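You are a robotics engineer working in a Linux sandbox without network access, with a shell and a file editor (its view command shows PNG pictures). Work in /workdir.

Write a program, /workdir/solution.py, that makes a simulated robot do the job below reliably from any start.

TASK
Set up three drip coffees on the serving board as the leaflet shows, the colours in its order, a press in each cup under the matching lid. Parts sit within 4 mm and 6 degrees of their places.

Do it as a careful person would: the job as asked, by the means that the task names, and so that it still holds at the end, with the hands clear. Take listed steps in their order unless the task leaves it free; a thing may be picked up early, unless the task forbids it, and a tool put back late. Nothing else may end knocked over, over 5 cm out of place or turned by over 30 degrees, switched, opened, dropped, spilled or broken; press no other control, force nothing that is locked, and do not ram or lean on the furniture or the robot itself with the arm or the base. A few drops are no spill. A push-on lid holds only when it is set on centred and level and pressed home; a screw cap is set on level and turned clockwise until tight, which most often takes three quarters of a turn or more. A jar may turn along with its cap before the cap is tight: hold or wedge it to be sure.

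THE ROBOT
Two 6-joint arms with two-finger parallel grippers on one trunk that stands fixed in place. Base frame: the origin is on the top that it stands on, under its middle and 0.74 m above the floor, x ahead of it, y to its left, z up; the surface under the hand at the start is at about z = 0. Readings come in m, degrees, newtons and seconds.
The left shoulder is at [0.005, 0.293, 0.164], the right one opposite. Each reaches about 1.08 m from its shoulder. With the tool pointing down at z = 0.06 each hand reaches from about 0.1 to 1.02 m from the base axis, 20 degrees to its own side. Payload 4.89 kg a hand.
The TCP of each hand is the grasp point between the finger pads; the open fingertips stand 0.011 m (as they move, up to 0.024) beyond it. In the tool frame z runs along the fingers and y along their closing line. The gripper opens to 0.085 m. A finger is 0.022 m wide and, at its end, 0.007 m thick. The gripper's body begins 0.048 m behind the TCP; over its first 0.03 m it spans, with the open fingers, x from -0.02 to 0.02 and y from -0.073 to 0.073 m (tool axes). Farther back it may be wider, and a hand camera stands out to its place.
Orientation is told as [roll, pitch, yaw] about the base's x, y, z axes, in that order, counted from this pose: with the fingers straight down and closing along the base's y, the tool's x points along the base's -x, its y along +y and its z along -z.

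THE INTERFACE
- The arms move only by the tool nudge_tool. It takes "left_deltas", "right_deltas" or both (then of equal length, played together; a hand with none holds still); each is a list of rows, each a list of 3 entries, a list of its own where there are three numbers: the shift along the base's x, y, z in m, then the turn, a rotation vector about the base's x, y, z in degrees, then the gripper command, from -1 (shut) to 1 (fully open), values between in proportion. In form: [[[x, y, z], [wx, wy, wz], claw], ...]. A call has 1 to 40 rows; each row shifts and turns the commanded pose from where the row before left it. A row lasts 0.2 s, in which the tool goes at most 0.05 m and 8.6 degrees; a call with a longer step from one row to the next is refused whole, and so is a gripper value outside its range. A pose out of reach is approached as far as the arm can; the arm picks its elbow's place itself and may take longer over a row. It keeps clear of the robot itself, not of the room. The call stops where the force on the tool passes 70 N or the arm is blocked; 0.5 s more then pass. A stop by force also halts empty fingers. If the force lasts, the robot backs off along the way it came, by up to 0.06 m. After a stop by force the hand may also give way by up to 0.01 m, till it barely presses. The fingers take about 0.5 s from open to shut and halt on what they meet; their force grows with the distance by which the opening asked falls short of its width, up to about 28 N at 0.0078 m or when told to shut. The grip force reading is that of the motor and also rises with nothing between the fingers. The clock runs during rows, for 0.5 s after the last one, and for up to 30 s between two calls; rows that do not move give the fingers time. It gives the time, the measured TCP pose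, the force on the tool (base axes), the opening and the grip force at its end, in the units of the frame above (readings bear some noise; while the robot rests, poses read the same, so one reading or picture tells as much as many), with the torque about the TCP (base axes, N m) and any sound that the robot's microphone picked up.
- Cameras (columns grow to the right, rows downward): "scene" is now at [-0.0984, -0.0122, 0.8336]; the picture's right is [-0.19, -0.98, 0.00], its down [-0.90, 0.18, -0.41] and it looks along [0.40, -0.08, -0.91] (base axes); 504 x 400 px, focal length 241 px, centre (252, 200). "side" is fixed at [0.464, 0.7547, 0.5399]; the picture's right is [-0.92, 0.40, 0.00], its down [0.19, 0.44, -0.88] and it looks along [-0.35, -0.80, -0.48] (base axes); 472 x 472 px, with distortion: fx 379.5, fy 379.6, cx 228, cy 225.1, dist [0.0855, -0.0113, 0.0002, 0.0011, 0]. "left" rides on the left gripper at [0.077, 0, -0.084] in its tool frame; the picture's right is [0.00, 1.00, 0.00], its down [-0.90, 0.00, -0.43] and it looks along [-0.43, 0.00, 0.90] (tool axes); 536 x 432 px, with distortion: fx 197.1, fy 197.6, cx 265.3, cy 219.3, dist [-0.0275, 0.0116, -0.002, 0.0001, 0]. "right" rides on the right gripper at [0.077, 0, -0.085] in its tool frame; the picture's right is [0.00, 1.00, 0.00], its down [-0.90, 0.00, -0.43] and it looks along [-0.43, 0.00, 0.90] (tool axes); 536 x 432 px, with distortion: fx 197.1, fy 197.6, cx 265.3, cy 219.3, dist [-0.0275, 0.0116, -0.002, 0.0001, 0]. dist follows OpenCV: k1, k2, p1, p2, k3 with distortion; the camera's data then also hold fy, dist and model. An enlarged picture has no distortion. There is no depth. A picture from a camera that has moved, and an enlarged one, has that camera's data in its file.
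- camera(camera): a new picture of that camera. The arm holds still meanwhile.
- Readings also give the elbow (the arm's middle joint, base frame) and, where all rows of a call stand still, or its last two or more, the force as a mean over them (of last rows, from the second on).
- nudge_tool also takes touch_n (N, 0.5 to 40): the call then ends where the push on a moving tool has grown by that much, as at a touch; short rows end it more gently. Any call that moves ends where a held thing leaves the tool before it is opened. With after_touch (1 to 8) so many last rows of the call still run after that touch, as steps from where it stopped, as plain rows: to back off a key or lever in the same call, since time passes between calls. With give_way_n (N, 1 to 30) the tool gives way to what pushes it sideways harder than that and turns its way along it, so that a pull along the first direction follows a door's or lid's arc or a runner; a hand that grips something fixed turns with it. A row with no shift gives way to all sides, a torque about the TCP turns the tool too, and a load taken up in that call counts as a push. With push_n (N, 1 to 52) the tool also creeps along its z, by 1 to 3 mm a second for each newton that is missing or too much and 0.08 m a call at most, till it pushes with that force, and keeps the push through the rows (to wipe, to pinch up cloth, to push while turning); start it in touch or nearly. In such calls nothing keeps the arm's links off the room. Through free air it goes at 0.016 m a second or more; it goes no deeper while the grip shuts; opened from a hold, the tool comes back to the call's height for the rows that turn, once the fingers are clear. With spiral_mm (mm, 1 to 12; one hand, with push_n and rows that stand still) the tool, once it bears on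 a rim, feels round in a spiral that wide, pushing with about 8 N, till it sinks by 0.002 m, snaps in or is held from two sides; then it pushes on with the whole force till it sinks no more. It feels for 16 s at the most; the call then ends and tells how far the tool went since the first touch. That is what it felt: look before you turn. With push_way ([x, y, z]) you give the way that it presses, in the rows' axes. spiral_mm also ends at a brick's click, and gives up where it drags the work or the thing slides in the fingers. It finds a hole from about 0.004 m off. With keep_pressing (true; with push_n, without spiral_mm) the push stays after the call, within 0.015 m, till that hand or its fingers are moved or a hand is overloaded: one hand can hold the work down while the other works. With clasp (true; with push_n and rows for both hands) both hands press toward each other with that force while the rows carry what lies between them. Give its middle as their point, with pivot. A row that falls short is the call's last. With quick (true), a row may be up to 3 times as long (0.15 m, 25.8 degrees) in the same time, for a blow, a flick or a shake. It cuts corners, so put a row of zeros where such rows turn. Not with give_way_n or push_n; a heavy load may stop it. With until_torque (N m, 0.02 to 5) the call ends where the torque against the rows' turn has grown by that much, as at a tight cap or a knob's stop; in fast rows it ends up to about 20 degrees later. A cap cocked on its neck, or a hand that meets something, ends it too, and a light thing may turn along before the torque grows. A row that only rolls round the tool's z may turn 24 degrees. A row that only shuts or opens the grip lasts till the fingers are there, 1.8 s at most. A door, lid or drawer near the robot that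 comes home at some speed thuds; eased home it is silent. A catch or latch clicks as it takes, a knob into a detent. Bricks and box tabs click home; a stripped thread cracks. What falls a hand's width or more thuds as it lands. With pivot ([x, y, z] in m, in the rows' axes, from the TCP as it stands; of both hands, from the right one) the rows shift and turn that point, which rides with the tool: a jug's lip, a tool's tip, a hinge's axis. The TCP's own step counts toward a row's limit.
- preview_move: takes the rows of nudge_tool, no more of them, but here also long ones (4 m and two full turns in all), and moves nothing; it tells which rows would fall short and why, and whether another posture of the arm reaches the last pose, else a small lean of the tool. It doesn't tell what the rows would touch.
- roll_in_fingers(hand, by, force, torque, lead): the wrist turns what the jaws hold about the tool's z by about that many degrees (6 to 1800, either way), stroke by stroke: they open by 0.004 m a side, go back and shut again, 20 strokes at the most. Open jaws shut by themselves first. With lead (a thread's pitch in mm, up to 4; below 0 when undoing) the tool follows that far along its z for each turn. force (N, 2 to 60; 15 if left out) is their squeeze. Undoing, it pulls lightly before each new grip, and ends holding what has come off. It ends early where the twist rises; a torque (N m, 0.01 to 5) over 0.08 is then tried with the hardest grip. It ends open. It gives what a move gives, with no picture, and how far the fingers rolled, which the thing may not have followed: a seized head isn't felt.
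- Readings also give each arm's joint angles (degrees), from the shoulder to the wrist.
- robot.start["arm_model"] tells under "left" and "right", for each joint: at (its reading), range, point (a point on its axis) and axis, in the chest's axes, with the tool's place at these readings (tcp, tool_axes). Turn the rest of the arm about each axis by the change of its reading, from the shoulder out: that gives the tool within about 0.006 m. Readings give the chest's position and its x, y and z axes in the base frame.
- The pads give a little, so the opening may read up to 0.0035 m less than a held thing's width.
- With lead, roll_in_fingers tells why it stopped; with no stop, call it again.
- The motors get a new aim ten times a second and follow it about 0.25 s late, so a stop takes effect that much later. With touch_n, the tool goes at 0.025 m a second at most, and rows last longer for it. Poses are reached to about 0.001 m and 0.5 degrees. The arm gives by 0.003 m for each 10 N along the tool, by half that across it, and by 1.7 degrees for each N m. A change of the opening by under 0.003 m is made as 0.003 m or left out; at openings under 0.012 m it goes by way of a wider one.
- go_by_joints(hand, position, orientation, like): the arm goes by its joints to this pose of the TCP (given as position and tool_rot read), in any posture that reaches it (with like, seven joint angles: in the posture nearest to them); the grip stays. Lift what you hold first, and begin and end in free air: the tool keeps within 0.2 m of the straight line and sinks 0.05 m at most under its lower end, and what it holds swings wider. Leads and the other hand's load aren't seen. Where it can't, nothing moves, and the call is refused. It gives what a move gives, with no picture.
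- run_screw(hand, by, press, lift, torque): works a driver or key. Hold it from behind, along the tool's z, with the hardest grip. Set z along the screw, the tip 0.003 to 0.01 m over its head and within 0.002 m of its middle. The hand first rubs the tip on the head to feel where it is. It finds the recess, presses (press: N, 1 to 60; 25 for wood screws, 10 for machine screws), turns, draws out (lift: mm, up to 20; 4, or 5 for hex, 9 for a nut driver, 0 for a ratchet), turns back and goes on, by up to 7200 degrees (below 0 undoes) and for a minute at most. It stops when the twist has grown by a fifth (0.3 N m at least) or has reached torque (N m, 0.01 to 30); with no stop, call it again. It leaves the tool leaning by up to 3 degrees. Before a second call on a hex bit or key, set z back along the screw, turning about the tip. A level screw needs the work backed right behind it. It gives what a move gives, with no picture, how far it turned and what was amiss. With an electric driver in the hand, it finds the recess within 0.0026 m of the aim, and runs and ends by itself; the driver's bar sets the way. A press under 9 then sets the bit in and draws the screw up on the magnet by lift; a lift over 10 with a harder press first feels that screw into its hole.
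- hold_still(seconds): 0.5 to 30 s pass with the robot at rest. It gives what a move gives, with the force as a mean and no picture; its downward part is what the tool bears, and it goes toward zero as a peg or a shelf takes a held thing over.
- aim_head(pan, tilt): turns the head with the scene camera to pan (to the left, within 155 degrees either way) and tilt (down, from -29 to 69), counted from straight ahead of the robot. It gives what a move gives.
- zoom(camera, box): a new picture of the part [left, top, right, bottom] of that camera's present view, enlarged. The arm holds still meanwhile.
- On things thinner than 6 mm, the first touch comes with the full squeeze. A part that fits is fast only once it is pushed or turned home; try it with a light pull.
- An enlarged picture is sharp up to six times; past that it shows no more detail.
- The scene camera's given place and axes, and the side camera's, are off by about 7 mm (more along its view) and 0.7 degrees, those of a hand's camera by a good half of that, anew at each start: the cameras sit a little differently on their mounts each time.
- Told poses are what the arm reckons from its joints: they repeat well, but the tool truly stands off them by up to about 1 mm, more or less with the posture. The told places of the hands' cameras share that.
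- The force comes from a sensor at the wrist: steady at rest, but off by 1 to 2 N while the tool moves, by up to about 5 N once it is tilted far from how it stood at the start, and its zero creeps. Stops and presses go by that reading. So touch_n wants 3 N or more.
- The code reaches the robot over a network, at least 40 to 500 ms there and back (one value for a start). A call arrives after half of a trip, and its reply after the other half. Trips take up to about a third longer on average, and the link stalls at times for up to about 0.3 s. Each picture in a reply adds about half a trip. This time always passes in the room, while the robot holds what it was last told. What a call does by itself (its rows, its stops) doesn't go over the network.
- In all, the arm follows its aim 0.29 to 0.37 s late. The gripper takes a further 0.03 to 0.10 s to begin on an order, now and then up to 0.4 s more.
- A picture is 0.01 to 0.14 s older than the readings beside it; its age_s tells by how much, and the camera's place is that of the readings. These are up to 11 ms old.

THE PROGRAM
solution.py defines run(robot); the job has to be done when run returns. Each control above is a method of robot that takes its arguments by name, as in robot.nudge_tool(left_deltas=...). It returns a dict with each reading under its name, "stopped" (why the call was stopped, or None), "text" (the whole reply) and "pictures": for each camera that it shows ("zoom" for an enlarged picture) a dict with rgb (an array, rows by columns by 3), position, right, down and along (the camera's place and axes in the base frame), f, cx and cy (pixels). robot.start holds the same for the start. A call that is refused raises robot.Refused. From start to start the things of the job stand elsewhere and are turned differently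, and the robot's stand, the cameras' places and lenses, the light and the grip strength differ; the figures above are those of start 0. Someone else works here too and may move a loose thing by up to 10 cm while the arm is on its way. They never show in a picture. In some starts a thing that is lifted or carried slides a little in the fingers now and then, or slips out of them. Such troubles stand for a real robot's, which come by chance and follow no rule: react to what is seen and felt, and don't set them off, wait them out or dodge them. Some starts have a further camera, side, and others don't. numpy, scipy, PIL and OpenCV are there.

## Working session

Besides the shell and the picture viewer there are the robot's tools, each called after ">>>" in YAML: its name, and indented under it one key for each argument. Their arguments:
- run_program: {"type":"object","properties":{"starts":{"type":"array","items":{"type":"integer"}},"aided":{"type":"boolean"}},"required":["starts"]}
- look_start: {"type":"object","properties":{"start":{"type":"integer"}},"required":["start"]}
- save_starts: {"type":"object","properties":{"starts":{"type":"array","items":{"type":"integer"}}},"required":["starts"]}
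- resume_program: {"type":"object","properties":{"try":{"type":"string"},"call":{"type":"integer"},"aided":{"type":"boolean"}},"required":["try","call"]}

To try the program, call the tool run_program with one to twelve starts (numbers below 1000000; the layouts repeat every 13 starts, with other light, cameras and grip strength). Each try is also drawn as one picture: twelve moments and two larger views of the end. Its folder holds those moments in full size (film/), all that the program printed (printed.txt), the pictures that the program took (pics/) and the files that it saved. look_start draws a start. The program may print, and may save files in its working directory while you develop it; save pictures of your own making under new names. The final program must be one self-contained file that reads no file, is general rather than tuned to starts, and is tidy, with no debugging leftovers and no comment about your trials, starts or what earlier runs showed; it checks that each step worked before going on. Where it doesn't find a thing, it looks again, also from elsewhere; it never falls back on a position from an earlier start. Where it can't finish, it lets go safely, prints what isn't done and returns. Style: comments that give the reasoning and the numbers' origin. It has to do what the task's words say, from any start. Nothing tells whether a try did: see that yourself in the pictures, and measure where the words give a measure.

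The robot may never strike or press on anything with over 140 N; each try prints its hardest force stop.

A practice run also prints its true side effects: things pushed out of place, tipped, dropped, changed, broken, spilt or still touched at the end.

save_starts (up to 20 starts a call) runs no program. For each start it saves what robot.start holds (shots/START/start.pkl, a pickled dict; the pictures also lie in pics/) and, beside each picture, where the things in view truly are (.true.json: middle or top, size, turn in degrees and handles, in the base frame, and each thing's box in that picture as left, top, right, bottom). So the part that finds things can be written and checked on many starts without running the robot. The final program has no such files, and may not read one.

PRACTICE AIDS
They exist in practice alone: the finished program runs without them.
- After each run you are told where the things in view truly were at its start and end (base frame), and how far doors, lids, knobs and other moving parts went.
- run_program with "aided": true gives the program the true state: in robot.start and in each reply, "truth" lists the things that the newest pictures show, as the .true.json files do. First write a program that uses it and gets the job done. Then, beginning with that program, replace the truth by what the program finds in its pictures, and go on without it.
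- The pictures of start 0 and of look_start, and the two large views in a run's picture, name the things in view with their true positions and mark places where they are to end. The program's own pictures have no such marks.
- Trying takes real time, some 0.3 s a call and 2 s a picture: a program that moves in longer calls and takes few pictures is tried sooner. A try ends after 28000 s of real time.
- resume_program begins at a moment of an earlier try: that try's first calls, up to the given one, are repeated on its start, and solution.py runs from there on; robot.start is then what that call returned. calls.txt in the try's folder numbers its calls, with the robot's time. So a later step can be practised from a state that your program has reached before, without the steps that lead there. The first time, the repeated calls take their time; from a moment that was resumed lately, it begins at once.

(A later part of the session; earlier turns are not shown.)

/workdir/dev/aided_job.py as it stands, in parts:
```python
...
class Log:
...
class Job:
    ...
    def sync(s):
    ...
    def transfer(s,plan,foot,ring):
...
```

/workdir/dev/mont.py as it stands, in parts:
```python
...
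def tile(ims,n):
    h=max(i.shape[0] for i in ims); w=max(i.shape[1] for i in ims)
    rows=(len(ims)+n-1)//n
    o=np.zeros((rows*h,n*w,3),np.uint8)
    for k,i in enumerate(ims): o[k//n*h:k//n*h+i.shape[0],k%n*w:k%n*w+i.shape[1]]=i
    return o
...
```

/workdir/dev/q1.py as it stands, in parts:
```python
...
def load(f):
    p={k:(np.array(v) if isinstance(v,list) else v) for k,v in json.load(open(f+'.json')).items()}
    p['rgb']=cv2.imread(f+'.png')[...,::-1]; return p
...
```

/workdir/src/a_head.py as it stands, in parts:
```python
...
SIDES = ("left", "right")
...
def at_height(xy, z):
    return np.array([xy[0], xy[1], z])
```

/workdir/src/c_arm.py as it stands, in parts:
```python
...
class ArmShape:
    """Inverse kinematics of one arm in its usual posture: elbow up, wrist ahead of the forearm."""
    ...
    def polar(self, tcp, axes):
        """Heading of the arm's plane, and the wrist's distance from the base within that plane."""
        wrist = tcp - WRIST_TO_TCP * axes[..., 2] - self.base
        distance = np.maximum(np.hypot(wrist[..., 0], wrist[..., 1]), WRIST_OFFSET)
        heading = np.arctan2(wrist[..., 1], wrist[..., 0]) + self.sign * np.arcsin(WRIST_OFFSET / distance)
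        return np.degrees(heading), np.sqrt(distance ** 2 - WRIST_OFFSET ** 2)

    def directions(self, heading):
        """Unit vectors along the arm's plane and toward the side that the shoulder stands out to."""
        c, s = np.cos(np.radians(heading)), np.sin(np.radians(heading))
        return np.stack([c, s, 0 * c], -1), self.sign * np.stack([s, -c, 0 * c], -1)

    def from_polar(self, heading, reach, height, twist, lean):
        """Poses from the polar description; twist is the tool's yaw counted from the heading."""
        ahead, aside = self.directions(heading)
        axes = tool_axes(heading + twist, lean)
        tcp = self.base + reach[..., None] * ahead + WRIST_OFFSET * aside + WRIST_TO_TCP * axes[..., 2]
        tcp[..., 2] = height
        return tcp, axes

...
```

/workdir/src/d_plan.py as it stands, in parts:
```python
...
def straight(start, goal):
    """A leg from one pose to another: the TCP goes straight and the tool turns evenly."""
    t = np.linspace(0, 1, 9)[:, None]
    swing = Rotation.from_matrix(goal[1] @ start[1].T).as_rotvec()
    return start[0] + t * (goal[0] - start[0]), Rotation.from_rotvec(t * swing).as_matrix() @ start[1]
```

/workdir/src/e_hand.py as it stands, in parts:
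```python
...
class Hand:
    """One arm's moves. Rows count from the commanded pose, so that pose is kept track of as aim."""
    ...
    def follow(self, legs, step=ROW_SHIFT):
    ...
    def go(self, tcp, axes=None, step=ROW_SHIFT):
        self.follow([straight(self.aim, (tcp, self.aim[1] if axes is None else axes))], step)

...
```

```bash
cd /workdir && cat dev/q1.py dev/mont.py dev/layouts.py dev/plan_test.py; ls runs/011_start6 runs/011_start6/film runs/011_start6/pics; cat runs/011_start6/calls.txt | cut -c1-300; cat runs/011_start6/printed.txt | tail -20; python3 -c "
import pickle
s=pickle.load(open('shots/6/start.pkl','rb'))
print(s['arm_model']); print(s['text'])
"
```

```text
import json,cv2,numpy as np
def load(f):
    p={k:(np.array(v) if isinstance(v,list) else v) for k,v in json.load(open(f+'.json')).items()}
    p['rgb']=cv2.imread(f+'.png')[...,::-1]; return p
def project(p,X):
    d=X-p['position']; z=d@p['along']; x=d@p['right']/z; y=d@p['down']/z
    if 'dist' in p:
        k1,k2,p1,p2,k3=p['dist']; r2=x*x+y*y; s=1+r2*(k1+r2*(k2+r2*k3))
        x,y=x*s+2*p1*x*y+p2*(r2+2*x*x), y*s+p1*(r2+2*y*y)+2*p2*x*y
    return np.stack([p['cx']+p['f']*x,p['cy']+p.get('fy',p['f'])*y],-1)
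if __name__=='__main__':
    out=[]
    for f,z in (('runs/005_start0/pics/019_left',0.02),('runs/005_start0/pics/019_left',0.008),('runs/005_start0/pics/037_left',0.02)):
        p=load(f)
        a=np.radians(-91); u=np.array([np.cos(a),np.sin(a),0]); v=np.array([np.sin(a),-np.cos(a),0])
        U,V=np.meshgrid(np.arange(-0.2,0.2,0.00025),np.arange(-0.06,0.06,0.00025))
        X=np.array([0.267,-0.089,z])+U[...,None]*u+V[...,None]*v
        uv=project(p,X).astype(np.float32)
        im=cv2.remap(np.ascontiguousarray(p['rgb'][...,::-1]),uv[...,0],uv[...,1],cv2.INTER_CUBIC)
        for k in range(0,1600,40): cv2.line(im,(k,235),(k,245 if k%200 else 260),(255,255,0),1)
        out.append(im)
    cv2.imwrite('view/m.png',np.vstack(out))
import pickle, numpy as np, cv2, sys
def tile(ims,n):
    h=max(i.shape[0] for i in ims); w=max(i.shape[1] for i in ims)
    rows=(len(ims)+n-1)//n
    o=np.zeros((rows*h,n*w,3),np.uint8)
    for k,i in enumerate(ims): o[k//n*h:k//n*h+i.shape[0],k%n*w:k%n*w+i.shape[1]]=i
    return o
if __name__=='__main__':
    ims=[pickle.load(open(f'shots/{s}/start.pkl','rb'))['pictures']['scene']['rgb'] for s in range(12)]
    cv2.imwrite('view/m.png',tile(ims,4)[...,::-1])
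import json,glob,numpy as np,pickle
def things(s):
    seen={}
    for f in glob.glob(f'/workdir/shots/{s}/pics/*.true.json'):
        for t in json.load(open(f))['things']: seen[(t['name'],tuple(t['centre']))]=t
    return list(seen.values())
KN={'glass':'glass','cup':'cup','press':'press','lid':'lid','pot':'pot'}
def kc(t):
    w=t['name'].split(); return (KN.get(w[-1]), w[0] if w[0] in('red','gold','black') else '')
def world_of(M,T):
    w=M.World()
    for t in T:
        k,c=kc(t)
        if k: w.parts.append(M.Part(k,c,np.array(t['centre'][:2])))
        elif t['name']=='serving board': w.board=np.array(t['centre'][:2]+[t['yaw']])
        elif t['name']=='leaflet':
            a=np.radians(t['yaw']+90); w.leaflet=np.array([t['centre'][0]-0.0965*np.cos(a),t['centre'][1]-0.0965*np.sin(a),t['yaw']+90])
    return w
def load_src(*names):
    import types,sys
    M=types.ModuleType('M'); sys.modules['M']=M
    exec(compile(''.join(open(f'/workdir/src/{n}.py').read() for n in names),'M','exec'),M.__dict__); return M
import sys,time; sys.path.insert(0,'/workdir/dev')
from layouts import *
M=load_src('a_head','b_world','c_arm','d_plan')
for s in range(13):
    w=world_of(M,things(s)); am=pickle.load(open(f'shots/{s}/start.pkl','rb'))['arm_model']
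    P=M.Planner(w,{h:M.ArmShape(h,am[h]) for h in M.SIDES}); busy='left'; out=[]; t0=time.time()
    for kind in M.KINDS:
        for i,p in enumerate([p for p in w.parts if p.kind==kind]):
            ring=3 if kind=='pot' else i
            foot=M.at_height(w.ring_xy(ring),p.spec.seat_z)
            pl=P.plans(p,foot,{h:M.PARK_HEADINGS for h in M.SIDES},busy)
            if not pl: out.append(f'{kind}{p.xy}:NONE')
            else:
                q=pl[0]; busy=q.side
                if q.cost>1.5 or q.lean: out.append(f'{kind}{p.xy}:{q.side[0]} p{q.park:.0f} l{q.lean:.0f} c{q.cost:.1f}')
            p.xy=foot[:2]; p.z=foot[2]; p.ring=ring
    print(s,f'{time.time()-t0:.0f}s',' | '.join(out))
runs/011_start6:
calls.pkl
calls.txt
film
film.png
log.txt
pics
printed.txt
solution.py

runs/011_start6/film:
00_0s.png
01_0s.png
02_0s.png
03_10s.png
04_10s.png
05_10s.png
06_10s.png
07_10s.png
08_10s.png
09_10s.png
10_10s.png
11_10s.png

runs/011_start6/pics:
000_left.json
000_left.png
000_right.json
000_right.png
000_scene.json
000_scene.png
000_side.json
000_side.png
1 1.9 s nudge_tool
2 4.1 s nudge_tool
3 4.5 s preview_move
4 10.0 s nudge_tool
  File "solution.py", line 703, in run
    try: Job(r).run()
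         ~~~~~~~~~~^^
  File "solution.py", line 677, in run
    s.calibrated=set(); s.survey(); parks={h:PARK_HEADINGS for h in SIDES}; bad=0
                        ~~~~~~~~^^
  File "solution.py", line 618, in survey
    for side in SIDES: s.park(side,120.0)
                       ~~~~~~^^^^^^^^^^^^
  File "solution.py", line 582, in park
    t,a=s.planner.parked(side,heading); s.travel(h,t[0],a[0]); h.parked_at=heading
                                        ~~~~~~~~^^^^^^^^^^^^^
  File "solution.py", line 578, in travel
    h.follow(legs)
    ~~~~~~~~^^^^^^
  File "solution.py", line 516, in follow
    raise Setback(f"the {self.side} hand was stopped: {stopped}")
<run_path>.Setback: the left hand was stopped: stopped in row 19 (left hand): the arm was blocked (upper arm on something outside); the commanded pose is now the measured one
{'left': {'at': [10.59, 1.21, 0.0, 95.31, 96.52, 90.01, 10.55], 'range': [[-170.0, 170.0], [-95.0, 112.0], [0.0, 0.0], [2.0, 164.0], [-66.0, 273.0], [-170.0, 170.0], [-175.0, 175.0]], 'point': [[0.06, 0.42, 0.0], [0.0346, 0.2844, 0.0], [0.0346, 0.2844, 0.0], [0.0676, 0.4115, 0.4249], [0.4504, 0.3399, 0.3804], [0.427, 0.2151, 0.3804], [0.5253, 0.1967, 0.2804]], 'axis': [[0.0, 0.0, -1.0], [0.1838, 0.983, 0.0], [0.0, 0.0, 0.0], [0.1838, 0.983, 0.0], [-0.1838, -0.983, 0.0], [0.983, -0.1838, -0.0002], [0.0002, -0.0002, 1.0]], 'slides': [False, False, False, False, False, False, False], 'tcp': [0.5253, 0.1967, 0.1383], 'tool_axes': [[-1.0, 0.0007, 0.0002], [0.0007, 1.0, 0.0002], [-0.0002, 0.0002, -1.0]]}, 'right': {'at': [7.46, -1.35, 0.0, 102.32, 101.02, 89.99, 7.47], 'range': [[-170.0, 170.0], [-95.0, 112.0], [0.0, 0.0], [2.0, 164.0], [-66.0, 273.0], [-170.0, 170.0], [-175.0, 175.0]], 'point': [[0.06, -0.42, 0.0], [0.0421, -0.2832, 0.0], [0.0421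, -0.2832, 0.0], [0.0491, -0.4144, 0.4249], [0.4307, -0.3644, 0.3503], [0.4142, -0.2385, 0.3503], [0.5135, -0.2255, 0.2504]], 'axis': [[0.0, 0.0, 1.0], [-0.1298, 0.9915, 0.0], [0.0, 0.0, 0.0], [-0.1298, 0.9915, 0.0], [0.1298, -0.9915, 0.0], [-0.9915, -0.1298, -0.001], [0.0009, 0.0003, -1.0]], 'slides': [False, False, False, False, False, False, False], 'tcp': [0.5136, -0.2254, 0.1084], 'tool_axes': [[-1.0, 0.0002, -0.0009], [0.0002, 1.0, 0.0003], [0.0009, 0.0003, -1.0]]}}
time_s: 0.0
left_position: [0.5254, 0.1964, 0.3023]
left_tool_rot: [0.0, 0.0, -0.1]
left_contact_force: [0.0, 0.0, 0.0]
left_wrist_torque: [0.0, 0.0, 0.0]
left_grip_width: 0.0853
left_finger_force: 0.1
left_joint angles: [10.6, 1.2, 0.0, 95.3, 96.5, 90.0, 10.6]
left_elbow: [0.0681, 0.4111, 0.5891]
right_position: [0.5137, -0.2253, 0.2722]
right_tool_rot: [0.0, -0.1, 0.0]
right_contact_force: [0.0, 0.0, 0.0]
right_wrist_torque: [0.0, 0.0, 0.0]
right_grip_width: 0.0853
right_finger_force: 0.1
right_joint angles: [7.5, -1.4, 0.0, 102.3, 101.0, 90.0, 7.5]
right_elbow: [0.049, -0.414, 0.5888]
chest position: [-0.0, -0.0002, 0.164]
chest axes: [[1.0, -0.0002, 0.0], [0.0002, 1.0, 0.0], [0.0, 0.0, 1.0]]
head pan, tilt: [-0.2, 62.1]
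```

```bash
cd /workdir && python3 -c "
import pickle,numpy as np
c=pickle.load(open('runs/011_start6/calls.pkl','rb'))
for k in c: print(k['n'],k['name'],k['reply'].get('left_joint angles'),k['reply'].get('stopped'),[ (t['name'],t['centre'],t['tilt']) for t in k['reply'].get('truth',[]) if 'glass' in t['name']])
print(c[-1]['reply']['text'])
"
python3 -c "
import cv2,sys
sys.path.insert(0,'/workdir/dev')
from mont import tile
a=[cv2.resize(cv2.imread('/workdir/runs/011_start6/'+f),None,fx=1.5,fy=1.5,interpolation=cv2.INTER_CUBIC) for f in ['pics/000_side.png','film/11_10s.png']]
cv2.imwrite('/workdir/view/m.png',tile(a,2))
"
```

```text
1 nudge_tool [10.6, 0.8, 0.0, 87.3, 88.1, 90.0, 10.5] None [('coffee glass', [0.441, 0.322, 0.039], 0), ('coffee glass', [0.151, 0.122, 0.039], 0), ('coffee glass', [0.161, 0.287, 0.039], 0)]
2 nudge_tool [10.6, 0.9, 0.0, 87.3, 88.1, 90.0, 10.5] None [('coffee glass', [0.441, 0.322, 0.039], 0), ('coffee glass', [0.151, 0.122, 0.039], 0), ('coffee glass', [0.161, 0.287, 0.039], 0)]
3 preview_move None None [('coffee glass', [0.441, 0.322, 0.039], 0), ('coffee glass', [0.151, 0.122, 0.039], 0), ('coffee glass', [0.161, 0.287, 0.039], 0)]
4 nudge_tool [-65.7, -10.0, 0.0, 97.1, 87.0, 90.1, 4.3] stopped in row 19 (left hand): the arm was blocked (upper arm on something outside); the commanded pose is now the measured one [('coffee glass', [0.441, 0.322, 0.039], 0), ('coffee glass', [0.151, 0.122, 0.039], 0), ('coffee glass', [0.234, 0.356, 0.045], 24)]
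time_s: 10.0
left_position: [0.3534, 0.7454, 0.3601]
left_tool_rot: [0.1, 0.1, 70.0]
left_contact_force: [1.8, -0.5, 0.1]
left_wrist_torque: [0.02, 0.18, 0.0]
left_grip_width: 0.0853
left_finger_force: 0.1
left_joint angles: [-65.7, -10.0, 0.0, 97.1, 87.0, 90.1, 4.3]
left_elbow: [0.0361, 0.3501, 0.583]
right_position: [0.5129, -0.2252, 0.3607]
right_tool_rot: [0.0, -0.1, 0.0]
right_contact_force: [0.0, 0.8, 0.6]
right_wrist_torque: [-0.12, 0.01, -0.02]
right_grip_width: 0.0853
right_finger_force: 0.0
right_joint angles: [7.5, -2.4, 0.0, 90.3, 88.0, 90.0, 7.5]
right_elbow: [0.042, -0.4151, 0.589]
left joints allow a turn about the tool's z of: [180.0, -170.0]
the left upper arm leant on something, up to 81 N
chest position: [-0.0, -0.0002, 0.164]
chest axes: [[1.0, 0.0002, 0.0002], [-0.0002, 1.0, 0.0004], [-0.0002, -0.0004, 1.0]]
head pan, tilt: [-0.2, 62.1]
hardest press of base, trunk or arm so far: 79 N
stops so far: 1
stopped in row 19 (left hand): the arm was blocked (upper arm on something outside); the commanded pose is now the measured one
```

View /workdir/view/m.png

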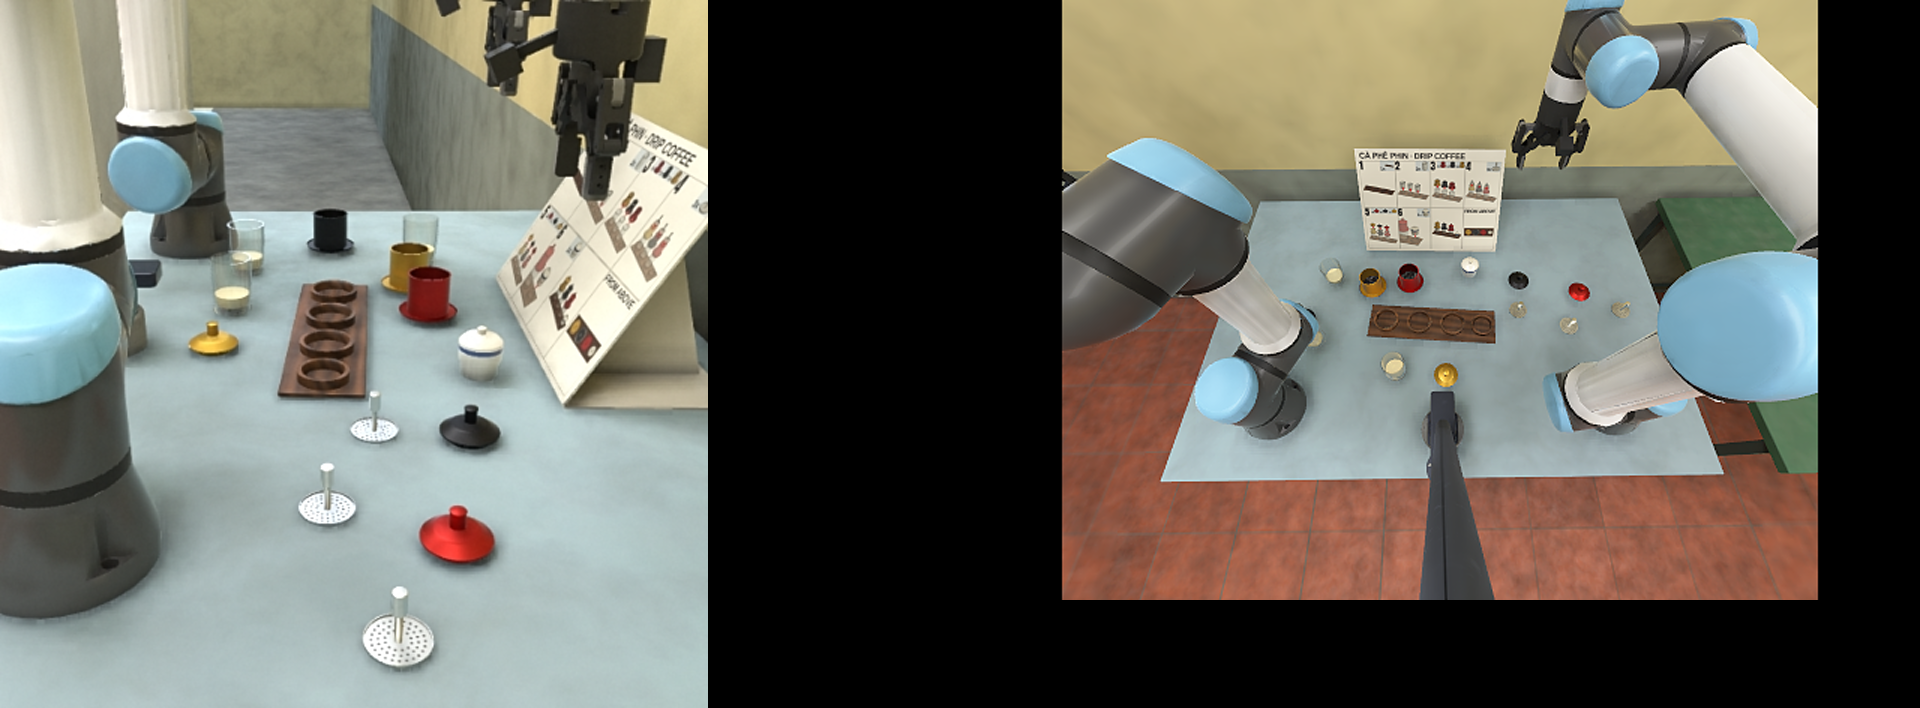

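```bash
cd /workdir && cat > dev/exp_shoulder.py <<'EOF'

def run(robot):
    h=Hand(robot,'left'); sh=ArmShape('left',robot.start['arm_model']['left']); out=[]
    def glasses(r): return [t for t in r['truth'] if 'glass' in t['name']]
    def rel(t): return np.array(t['centre'][:2])-sh.base[:2]
    def polar_go(hd,reach,n=12):
        h0,r0=sh.polar(*h.aim); t=np.linspace(0,1,n)
        tcp,ax=sh.from_polar(h0+t*(hd-h0),r0+t*(reach-r0),0.36+0*t,0*t,0*t)
        h.follow([straight(h.aim,(tcp[0],ax[0])),(tcp,ax)])
    g=min(glasses(robot.start),key=lambda t:np.linalg.norm(rel(t)))
    ang=np.degrees(np.arctan2(rel(g)[1],rel(g)[0]))+90   # heading at which the shoulder is right over it
    h0,r0=sh.polar(*h.aim); print('glass r',np.linalg.norm(rel(g)).round(3),'over at',ang.round(1),'start heading',h0.round(1))
    h.go(at_height(h.aim[0],0.36))
    d=np.sign(ang-h0)
    polar_go(ang-d*45 if abs(ang-h0)>45 else h0-d*15,r0)
    home=sh.polar(*h.aim)[0]
    for reach in (0.75,0.62,0.2,0.3,0.5):
        try: polar_go(home,reach)
        except Setback as e: print(e); continue
        g=min(glasses(h.reply),key=lambda t:np.linalg.norm(rel(t)-rel(g))); hit=False
        for hd in np.arange(home,ang+d*25,d*1.5):
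            try: polar_go(hd,reach,3)
            except Setback as e: print(e); break
            g2=min(glasses(h.reply),key=lambda t:np.linalg.norm(rel(t)-rel(g)))
            if np.linalg.norm(rel(g2)-rel(g))>0.0009 or g2['tilt']>0 or 'leant' in h.reply['text']: hit=True; break
        j=h.reply['left_joint angles']; ahead,aside=sh.directions(np.array(-j[0]))
        print('lift',j[1],'hit' if hit else 'free','lateral',(rel(g)@aside[:2]).round(3),'ahead',(rel(g)@ahead[:2]).round(3),'moved',((rel(g2)-rel(g))*1000).round(),g2['tilt'])
        polar_go(home,reach)
EOF
cat src/a_head.py src/b_world.py src/c_arm.py src/d_plan.py src/e_hand.py dev/exp_shoulder.py > solution.py
```

```text
(no output)
```

>>> run_program:
  starts: [1,2,6,8,10,11]
  aided: true

```text
start 1: the program ran to its end; ended at 189 s after 147 calls; force stops 1, the hardest at 122 N; side effects: none; picture: runs/012_start1/film.png
truly, at the start (base frame, m): serving board middle [0.15, 0.077, 0.01], turned 94.0 degrees; coffee glass middle [0.298, 0.325, 0.039], turned -6.0 degrees; gold phin cup middle [0.416, 0.367, 0.032], turned 37.0 degrees; phin press middle [0.163, -0.344, 0.023], turned -100.0 degrees; gold phin lid middle [0.053, -0.189, 0.019], turned 90.0 degrees; coffee glass middle [0.189, 0.353, 0.039], turned 135.0 degrees; black phin cup middle [0.394, 0.523, 0.032], turned 0.0 degrees; phin press middle [0.309, -0.233, 0.023], turned -67.0 degrees; black phin lid middle [0.457, -0.175, 0.019], turned -53.0 degrees; coffee glass middle [0.26, 0.52, 0.039], turned 47.0 degrees; red phin cup middle [0.307, 0.175, 0.032], turned -151.0 degrees; phin press middle [0.388, -0.276, 0.023], turned 80.0 degrees; red phin lid middle [0.318, -0.43, 0.019], turned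 -10.0 degrees; sugar pot middle [0.306, -0.07, 0.031], turned -39.0 degrees; leaflet middle [0.62, 0.087, 0.133], turned -90.0 degrees
truly, at the end (base frame, m): serving board middle [0.15, 0.077, 0.01], turned 94.0 degrees; coffee glass middle [0.298, 0.325, 0.039], turned -6.0 degrees; gold phin cup middle [0.416, 0.367, 0.032], turned 37.0 degrees; phin press middle [0.163, -0.344, 0.023], turned -100.0 degrees; gold phin lid middle [0.053, -0.189, 0.019], turned 90.0 degrees; coffee glass middle [0.192, 0.357, 0.039], turned 137.0 degrees; black phin cup middle [0.394, 0.523, 0.032], turned 0.0 degrees; phin press middle [0.309, -0.233, 0.023], turned -67.0 degrees; black phin lid middle [0.457, -0.175, 0.019], turned -53.0 degrees; coffee glass middle [0.26, 0.52, 0.039], turned 47.0 degrees; red phin cup middle [0.307, 0.175, 0.032], turned -151.0 degrees; phin press middle [0.388, -0.276, 0.023], turned 80.0 degrees; red phin lid middle [0.318, -0.43, 0.019], turned -10.0 degrees; sugar pot middle [0.306, -0.07, 0.031], turned -39.0 degrees; leaflet middle [0.62, 0.087, 0.133], turned -90.0 degrees
glass r 0.145 over at 62.6 start heading 14.9
the left hand was stopped: stopped in row 6 (left hand): the force on the tool passed its limit at 122 N (the readings are from after the stop); the commanded pose is now the measured one
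lift 18.0 hit lateral 0.14 ahead 0.038 moved [2. 3.] 0
lift -40.0 free lateral 0.135 ahead -0.056 moved [0. 0.] 0
lift -26.0 free lateral 0.134 ahead -0.057 moved [0. 0.] 0
lift 1.2 hit lateral 0.14 ahead 0.041 moved [1. 1.] 0

start 2: the program crashed; ended at 31 s after 19 calls; force stops 0; side effects: none; picture: runs/012_start2/film.png
truly, at the start (base frame, m): serving board middle [0.255, 0.088, 0.01], turned -87.0 degrees; coffee glass middle [0.474, 0.396, 0.039], turned -120.0 degrees; gold phin cup middle [0.445, 0.261, 0.032], turned 134.0 degrees; phin press middle [0.107, 0.124, 0.023], turned -161.0 degrees; gold phin lid middle [0.305, -0.18, 0.019], turned 33.0 degrees; coffee glass middle [0.17, 0.573, 0.039], turned 176.0 degrees; black phin cup middle [0.26, 0.448, 0.032], turned -23.0 degrees; phin press middle [0.488, -0.329, 0.023], turned 74.0 degrees; black phin lid middle [0.135, -0.2, 0.019], turned -93.0 degrees; coffee glass middle [0.101, 0.262, 0.039], turned 163.0 degrees; red phin cup middle [0.456, 0.054, 0.032], turned -62.0 degrees; phin press middle [0.178, -0.355, 0.023], turned -162.0 degrees; red phin lid middle [0.439, -0.103, 0.019], turned 120.0 degrees; sugar pot middle [0.357, 0.034, 0.031], turned 92.0 degrees; leaflet middle [0.648, -0.007, 0.133], turned -86.0 degrees
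truly, at the end (base frame, m): serving board middle [0.255, 0.088, 0.01], turned -87.0 degrees; coffee glass middle [0.474, 0.396, 0.039], turned -120.0 degrees; gold phin cup middle [0.445, 0.261, 0.032], turned 134.0 degrees; phin press middle [0.107, 0.124, 0.023], turned -161.0 degrees; gold phin lid middle [0.305, -0.18, 0.019], turned 33.0 degrees; coffee glass middle [0.17, 0.573, 0.039], turned 176.0 degrees; black phin cup middle [0.26, 0.448, 0.032], turned -23.0 degrees; phin press middle [0.488, -0.329, 0.023], turned 74.0 degrees; black phin lid middle [0.135, -0.2, 0.019], turned -93.0 degrees; coffee glass middle [0.101, 0.262, 0.039], turned 163.0 degrees; red phin cup middle [0.456, 0.054, 0.032], turned -62.0 degrees; phin press middle [0.178, -0.355, 0.023], turned -162.0 degrees; red phin lid middle [0.439, -0.103, 0.019], turned 120.0 degrees; sugar pot middle [0.357, 0.034, 0.031], turned 92.0 degrees; leaflet middle [0.648, -0.007, 0.133], turned -86.0 degrees
glass r 0.163 over at 14.5 start heading 39.4
the left hand did not get where it was sent
lift 37.4 free lateral 0.153 ahead -0.058 moved [0. 0.] 0
Traceback (most recent call last):
  File "solution.py", line 578, in run
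    polar_go(home,reach)
    ~~~~~~~~^^^^^^^^^^^^
  File "solution.py", line 559, in polar_go
    h.follow([straight(h.aim,(tcp[0],ax[0])),(tcp,ax)])
    ~~~~~~~~^^^^^^^^^^^^^^^^^^^^^^^^^^^^^^^^^^^^^^^^^^^
  File "solution.py", line 520, in follow
    raise Setback(f"the {self.side} hand did not get where it was sent")
<run_path>.Setback: the left hand did not get where it was sent

start 6: the program ran to its end; ended at 234 s after 153 calls; force stops 1, the hardest at 112 N; side effects: none; picture: runs/012_start6/film.png
truly, at the start (base frame, m): serving board middle [0.286, 0.026, 0.01], turned -94.0 degrees; coffee glass middle [0.441, 0.322, 0.039], turned 2.0 degrees; gold phin cup middle [0.411, 0.205, 0.032], turned 172.0 degrees; phin press middle [0.328, -0.227, 0.023], turned -146.0 degrees; gold phin lid middle [0.137, -0.011, 0.019], turned 50.0 degrees; coffee glass middle [0.151, 0.122, 0.039], turned -63.0 degrees; black phin cup middle [0.296, 0.4, 0.032], turned -150.0 degrees; phin press middle [0.276, -0.366, 0.023], turned -149.0 degrees; black phin lid middle [0.427, -0.24, 0.019], turned 116.0 degrees; coffee glass middle [0.161, 0.287, 0.039], turned 135.0 degrees; red phin cup middle [0.426, 0.092, 0.032], turned 87.0 degrees; phin press middle [0.324, -0.528, 0.023], turned 72.0 degrees; red phin lid middle [0.384, -0.418, 0.019], turned 53.0 degrees; sugar pot middle [0.465, -0.09, 0.031], turned -125.0 degrees; leaflet middle [0.642, 0.027, 0.133], turned -91.0 degrees
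truly, at the end (base frame, m): serving board middle [0.286, 0.026, 0.01], turned -94.0 degrees; coffee glass middle [0.441, 0.322, 0.039], turned 2.0 degrees; gold phin cup middle [0.411, 0.205, 0.032], turned 172.0 degrees; phin press middle [0.328, -0.227, 0.023], turned -146.0 degrees; gold phin lid middle [0.137, -0.011, 0.019], turned 50.0 degrees; coffee glass middle [0.151, 0.122, 0.039], turned -63.0 degrees; black phin cup middle [0.296, 0.4, 0.032], turned -150.0 degrees; phin press middle [0.276, -0.366, 0.023], turned -149.0 degrees; black phin lid middle [0.427, -0.24, 0.019], turned 116.0 degrees; coffee glass middle [0.163, 0.289, 0.039], turned 140.0 degrees; red phin cup middle [0.426, 0.092, 0.032], turned 87.0 degrees; phin press middle [0.324, -0.528, 0.023], turned 72.0 degrees; red phin lid middle [0.384, -0.418, 0.019], turned 53.0 degrees; sugar pot middle [0.465, -0.09, 0.031], turned -125.0 degrees; leaflet middle [0.642, 0.027, 0.133], turned -91.0 degrees
glass r 0.167 over at 37.2 start heading -10.6
the left hand was stopped: stopped in row 8 (left hand): the force on the tool passed its limit at 112 N (the readings are from after the stop); the commanded pose is now the measured one
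lift 18.0 hit lateral 0.164 ahead 0.031 moved [1. 0.] 0
lift -40.2 free lateral 0.152 ahead -0.068 moved [0. 0.] 0
lift -26.0 free lateral 0.153 ahead -0.068 moved [0. 0.] 0
lift 1.2 hit lateral 0.164 ahead 0.03 moved [2. 1.] 0

start 8: the program ran to its end; ended at 177 s after 145 calls; force stops 1, the hardest at 116 N; side effects: none; picture: runs/012_start8/film.png
truly, at the start (base frame, m): serving board middle [0.262, -0.103, 0.01], turned -91.0 degrees; coffee glass middle [0.49, 0.273, 0.039], turned -114.0 degrees; gold phin cup middle [0.289, 0.39, 0.032], turned 45.0 degrees; phin press middle [0.133, -0.267, 0.023], turned -1.0 degrees; gold phin lid middle [0.168, -0.518, 0.019], turned 125.0 degrees; coffee glass middle [0.15, 0.326, 0.039], turned -119.0 degrees; black phin cup middle [0.109, 0.115, 0.032], turned -13.0 degrees; phin press middle [0.203, -0.416, 0.023], turned 158.0 degrees; black phin lid middle [0.383, -0.065, 0.019], turned 20.0 degrees; coffee glass middle [0.415, 0.091, 0.039], turned -81.0 degrees; red phin cup middle [0.109, -0.074, 0.032], turned 171.0 degrees; phin press middle [0.42, -0.271, 0.023], turned -62.0 degrees; red phin lid middle [0.367, -0.539, 0.019], turned -166.0 degrees; sugar pot middle [0.416, -0.15, 0.031], turned 175.0 degrees; leaflet middle [0.623, -0.001, 0.133], turned -84.0 degrees; burner ear middle [0.241, -1.126, 0.05], turned 90.0 degrees
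truly, at the end (base frame, m): serving board middle [0.262, -0.103, 0.01], turned -91.0 degrees; coffee glass middle [0.49, 0.273, 0.039], turned -114.0 degrees; gold phin cup middle [0.289, 0.39, 0.032], turned 45.0 degrees; phin press middle [0.133, -0.267, 0.023], turned -1.0 degrees; gold phin lid middle [0.168, -0.518, 0.019], turned 125.0 degrees; coffee glass middle [0.153, 0.328, 0.039], turned -118.0 degrees; black phin cup middle [0.109, 0.115, 0.032], turned -13.0 degrees; phin press middle [0.203, -0.416, 0.023], turned 158.0 degrees; black phin lid middle [0.383, -0.065, 0.019], turned 20.0 degrees; coffee glass middle [0.415, 0.091, 0.039], turned -81.0 degrees; red phin cup middle [0.109, -0.074, 0.032], turned 171.0 degrees; phin press middle [0.42, -0.271, 0.023], turned -62.0 degrees; red phin lid middle [0.367, -0.539, 0.019], turned -166.0 degrees; sugar pot middle [0.416, -0.15, 0.031], turned 175.0 degrees; leaflet middle [0.623, -0.001, 0.133], turned -84.0 degrees; burner ear middle [0.241, -1.126, 0.05], turned 90.0 degrees
glass r 0.13 over at 43.8 start heading -33.5
the left hand was stopped: stopped in row 6 (left hand): the force on the tool passed its limit at 116 N (the readings are from after the stop); the commanded pose is now the measured one
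lift 18.0 hit lateral 0.125 ahead 0.037 moved [1. 0.] 0
lift -40.0 free lateral 0.12 ahead -0.053 moved [0. 0.] 0
lift -25.9 free lateral 0.12 ahead -0.052 moved [0. 0.] 0
lift 1.2 hit lateral 0.125 ahead 0.038 moved [2. 2.] 0

start 10: the program ran to its end; ended at 258 s after 186 calls; force stops 0; side effects: none; picture: runs/012_start10/film.png
truly, at the start (base frame, m): serving board middle [0.287, -0.025, 0.01], turned -99.0 degrees; coffee glass middle [0.202, 0.275, 0.039], turned -135.0 degrees; gold phin cup middle [0.143, 0.081, 0.032], turned 97.0 degrees; phin press middle [0.048, -0.104, 0.023], turned 118.0 degrees; gold phin lid middle [0.468, -0.06, 0.019], turned 107.0 degrees; coffee glass middle [0.222, 0.411, 0.039], turned 81.0 degrees; black phin cup middle [0.343, 0.264, 0.032], turned 44.0 degrees; phin press middle [0.421, -0.459, 0.023], turned 170.0 degrees; black phin lid middle [0.384, -0.305, 0.019], turned -39.0 degrees; coffee glass middle [0.486, 0.395, 0.039], turned -57.0 degrees; red phin cup middle [0.44, 0.119, 0.032], turned -28.0 degrees; phin press middle [0.06, -0.266, 0.023], turned -33.0 degrees; red phin lid middle [0.197, -0.474, 0.019], turned 162.0 degrees; sugar pot middle [0.424, -0.177, 0.031], turned 153.0 degrees; leaflet middle [0.649, 0.021, 0.133], turned -93.0 degrees
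truly, at the end (base frame, m): serving board middle [0.287, -0.025, 0.01], turned -99.0 degrees; coffee glass middle [0.202, 0.275, 0.039], turned -135.0 degrees; gold phin cup middle [0.143, 0.081, 0.032], turned 97.0 degrees; phin press middle [0.048, -0.104, 0.023], turned 118.0 degrees; gold phin lid middle [0.468, -0.06, 0.019], turned 107.0 degrees; coffee glass middle [0.234, 0.432, 0.039], turned 50.0 degrees; black phin cup middle [0.343, 0.264, 0.032], turned 44.0 degrees; phin press middle [0.421, -0.459, 0.023], turned 170.0 degrees; black phin lid middle [0.384, -0.305, 0.019], turned -39.0 degrees; coffee glass middle [0.486, 0.395, 0.039], turned -57.0 degrees; red phin cup middle [0.44, 0.119, 0.032], turned -28.0 degrees; phin press middle [0.06, -0.266, 0.023], turned -33.0 degrees; red phin lid middle [0.197, -0.474, 0.019], turned 162.0 degrees; sugar pot middle [0.424, -0.177, 0.031], turned 153.0 degrees; leaflet middle [0.649, 0.021, 0.133], turned -93.0 degrees
glass r 0.162 over at 86.8 start heading -5.0
lift 40.3 hit lateral 0.161 ahead 0.017 moved [0. 1.] 0
lift 17.7 hit lateral 0.164 ahead 0.03 moved [0. 1.] 0
lift -40.5 free lateral 0.158 ahead -0.058 moved [0. 0.] 0
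lift -26.5 free lateral 0.158 ahead -0.058 moved [0. 0.] 0
lift 1.0 hit lateral 0.166 ahead 0.029 moved [1. 2.] 0

start 11: the program ran to its end; ended at 183 s after 149 calls; force stops 1, the hardest at 116 N; side effects: none; picture: runs/012_start11/film.png
truly, at the start (base frame, m): serving board middle [0.25, 0.1, 0.01], turned -90.0 degrees; coffee glass middle [0.151, 0.535, 0.039], turned 145.0 degrees; gold phin cup middle [0.422, 0.258, 0.032], turned -88.0 degrees; phin press middle [0.063, -0.101, 0.023], turned 97.0 degrees; gold phin lid middle [0.232, -0.253, 0.019], turned -127.0 degrees; coffee glass middle [0.177, 0.367, 0.039], turned -154.0 degrees; black phin cup middle [0.357, 0.543, 0.032], turned 76.0 degrees; phin press middle [0.445, -0.028, 0.023], turned -99.0 degrees; black phin lid middle [0.347, -0.27, 0.019], turned 55.0 degrees; coffee glass middle [0.468, 0.412, 0.039], turned 18.0 degrees; red phin cup middle [0.413, 0.103, 0.032], turned 158.0 degrees; phin press middle [0.406, -0.118, 0.023], turned 27.0 degrees; red phin lid middle [0.059, -0.228, 0.019], turned 123.0 degrees; sugar pot middle [0.081, 0.13, 0.031], turned -13.0 degrees; leaflet middle [0.645, 0.148, 0.133], turned -93.0 degrees
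truly, at the end (base frame, m): serving board middle [0.25, 0.1, 0.01], turned -90.0 degrees; coffee glass middle [0.151, 0.535, 0.039], turned 145.0 degrees; gold phin cup middle [0.422, 0.258, 0.032], turned -88.0 degrees; phin press middle [0.063, -0.101, 0.023], turned 97.0 degrees; gold phin lid middle [0.232, -0.253, 0.019], turned -127.0 degrees; coffee glass middle [0.179, 0.369, 0.039], turned -153.0 degrees; black phin cup middle [0.357, 0.543, 0.032], turned 76.0 degrees; phin press middle [0.445, -0.028, 0.023], turned -99.0 degrees; black phin lid middle [0.347, -0.27, 0.019], turned 55.0 degrees; coffee glass middle [0.468, 0.412, 0.039], turned 18.0 degrees; red phin cup middle [0.413, 0.103, 0.032], turned 158.0 degrees; phin press middle [0.406, -0.118, 0.023], turned 27.0 degrees; red phin lid middle [0.059, -0.228, 0.019], turned 123.0 degrees; sugar pot middle [0.081, 0.13, 0.031], turned -13.0 degrees; leaflet middle [0.645, 0.148, 0.133], turned -93.0 degrees
glass r 0.128 over at 65.6 start heading 34.0
the left hand was stopped: stopped in row 8 (left hand): the force on the tool passed its limit at 116 N (the readings are from after the stop); the commanded pose is now the measured one
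lift 17.7 hit lateral 0.123 ahead 0.037 moved [1. 1.] 0
lift -40.1 free lateral 0.118 ahead -0.052 moved [0. 0.] 0
lift -26.2 free lateral 0.118 ahead -0.052 moved [0. 0.] 0
lift 1.0 hit lateral 0.123 ahead 0.038 moved [1. 1.] 0
```

```bash
cd /workdir && cat > dev/exp_shoulder2.py <<'EOF'

def run(robot):
    robot=Log(robot); J=Job(robot); J.calibrated=set(SIDES); J.shot=lambda h,tag,*a:None
    for t in robot.start['truth']:
        if t['name']=='leaflet':
            a=np.radians(t['yaw']+90); J.world.leaflet=np.array([t['centre'][0]-0.0965*np.cos(a),t['centre'][1]-0.0965*np.sin(a),t['yaw']+90])
    J.sync()
    def glasses(): return [t for t in robot.truth if 'glass' in t['name']]
    def polar_go(h,hd,reach,n=12,z=0.36):
        sh=J.planner.shapes[h.side]
        h0,r0=sh.polar(*h.aim); t=np.linspace(0,1,n)
        tcp,ax=sh.from_polar(h0+t*(hd-h0),r0+t*(reach-r0),z+0*t,0*t,0*t)
        h.follow([straight(h.aim,(tcp[0],ax[0])),(tcp,ax)])
    def test(h,reaches):
        sh=J.planner.shapes[h.side]
        def rel(t): return np.array(t['centre'][:2])-sh.base[:2]
        g=min(glasses(),key=lambda t:np.linalg.norm(rel(t)))
        ang=np.degrees(np.arctan2(rel(g)[1],rel(g)[0]))+90*sh.sign
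        h0,r0=sh.polar(*h.aim); print(h.side,'glass r',np.linalg.norm(rel(g)).round(3),'over at',ang.round(1),'start heading',h0.round(1))
        h.go(at_height(h.aim[0],0.36)); d=np.sign(ang-h0)
        home=ang-d*28; polar_go(h,home,r0)
        for reach in reaches:
            try: polar_go(h,home,reach)
            except Setback as e: print(e); continue
            g=min(glasses(),key=lambda t:np.linalg.norm(rel(t)-rel(g))); hit=False
            for hd in np.arange(home,ang+d*15,d*2.0):
                try: polar_go(h,hd,reach,3)
                except Setback as e: print(e); break
                g2=min(glasses(),key=lambda t:np.linalg.norm(rel(t)-rel(g)))
                if np.linalg.norm(rel(g2)-rel(g))>0.0009 or g2['tilt']>0 or 'leant' in h.reply['text']: hit=True; break
            j=h.reply[h.side+'_joint angles']; ahead,aside=sh.directions(np.array(-sh.sign*j[0]))
            print('lift',j[1],'hit' if hit else 'free','lateral',(rel(g)@aside[:2]).round(3),'ahead',(rel(g)@ahead[:2]).round(3),'moved',((rel(g2)-rel(g))*1000).round(),g2['tilt'])
            polar_go(h,home,reach)
    L,R=J.hands['left'],J.hands['right']
    if min(np.linalg.norm(np.array(t['centre'][:2])-[0.06,0.42]) for t in glasses())<0.15: test(L,(0.09,0.14,0.25,0.34,0.38,0.42))
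    L.go(at_height(L.aim[0],0.36)); R.go(at_height(R.aim[0],0.36))
    polar_go(L,J.planner.shapes['left'].polar(*L.aim)[0],0.2); polar_go(L,120,0.2); polar_go(L,120,0.36); L.parked_at=120.0
    part=min([p for p in J.world.parts if p.kind=='glass'],key=lambda p:p.xy[1])
    spots=[np.array([0.06,-0.42])+0.145*np.array([np.cos(a),np.sin(a)]) for a in np.radians(np.arange(-20,70,5))]
    spots.sort(key=lambda q:-min(np.linalg.norm(q-p.xy) for p in J.world.parts))
    for q in spots[:5]:
        plans=[p for p in J.planner.plans(part,at_height(q,0),{'left':(120.0,),'right':()},'right') if p.side=='right']
        if plans: break
    else: print('no plan'); return
    J.transfer(plans[0],at_height(q,0),None)
    R.go(at_height(R.aim[0],0.36)); robot.camera(camera='scene')
    test(R,(0.09,0.2,0.3,0.38,0.5,0.62))
EOF
cat src/a_head.py src/b_world.py src/c_arm.py src/d_plan.py src/e_hand.py dev/aided_job.py dev/exp_shoulder2.py > solution.py
```

```text
(no output)
```

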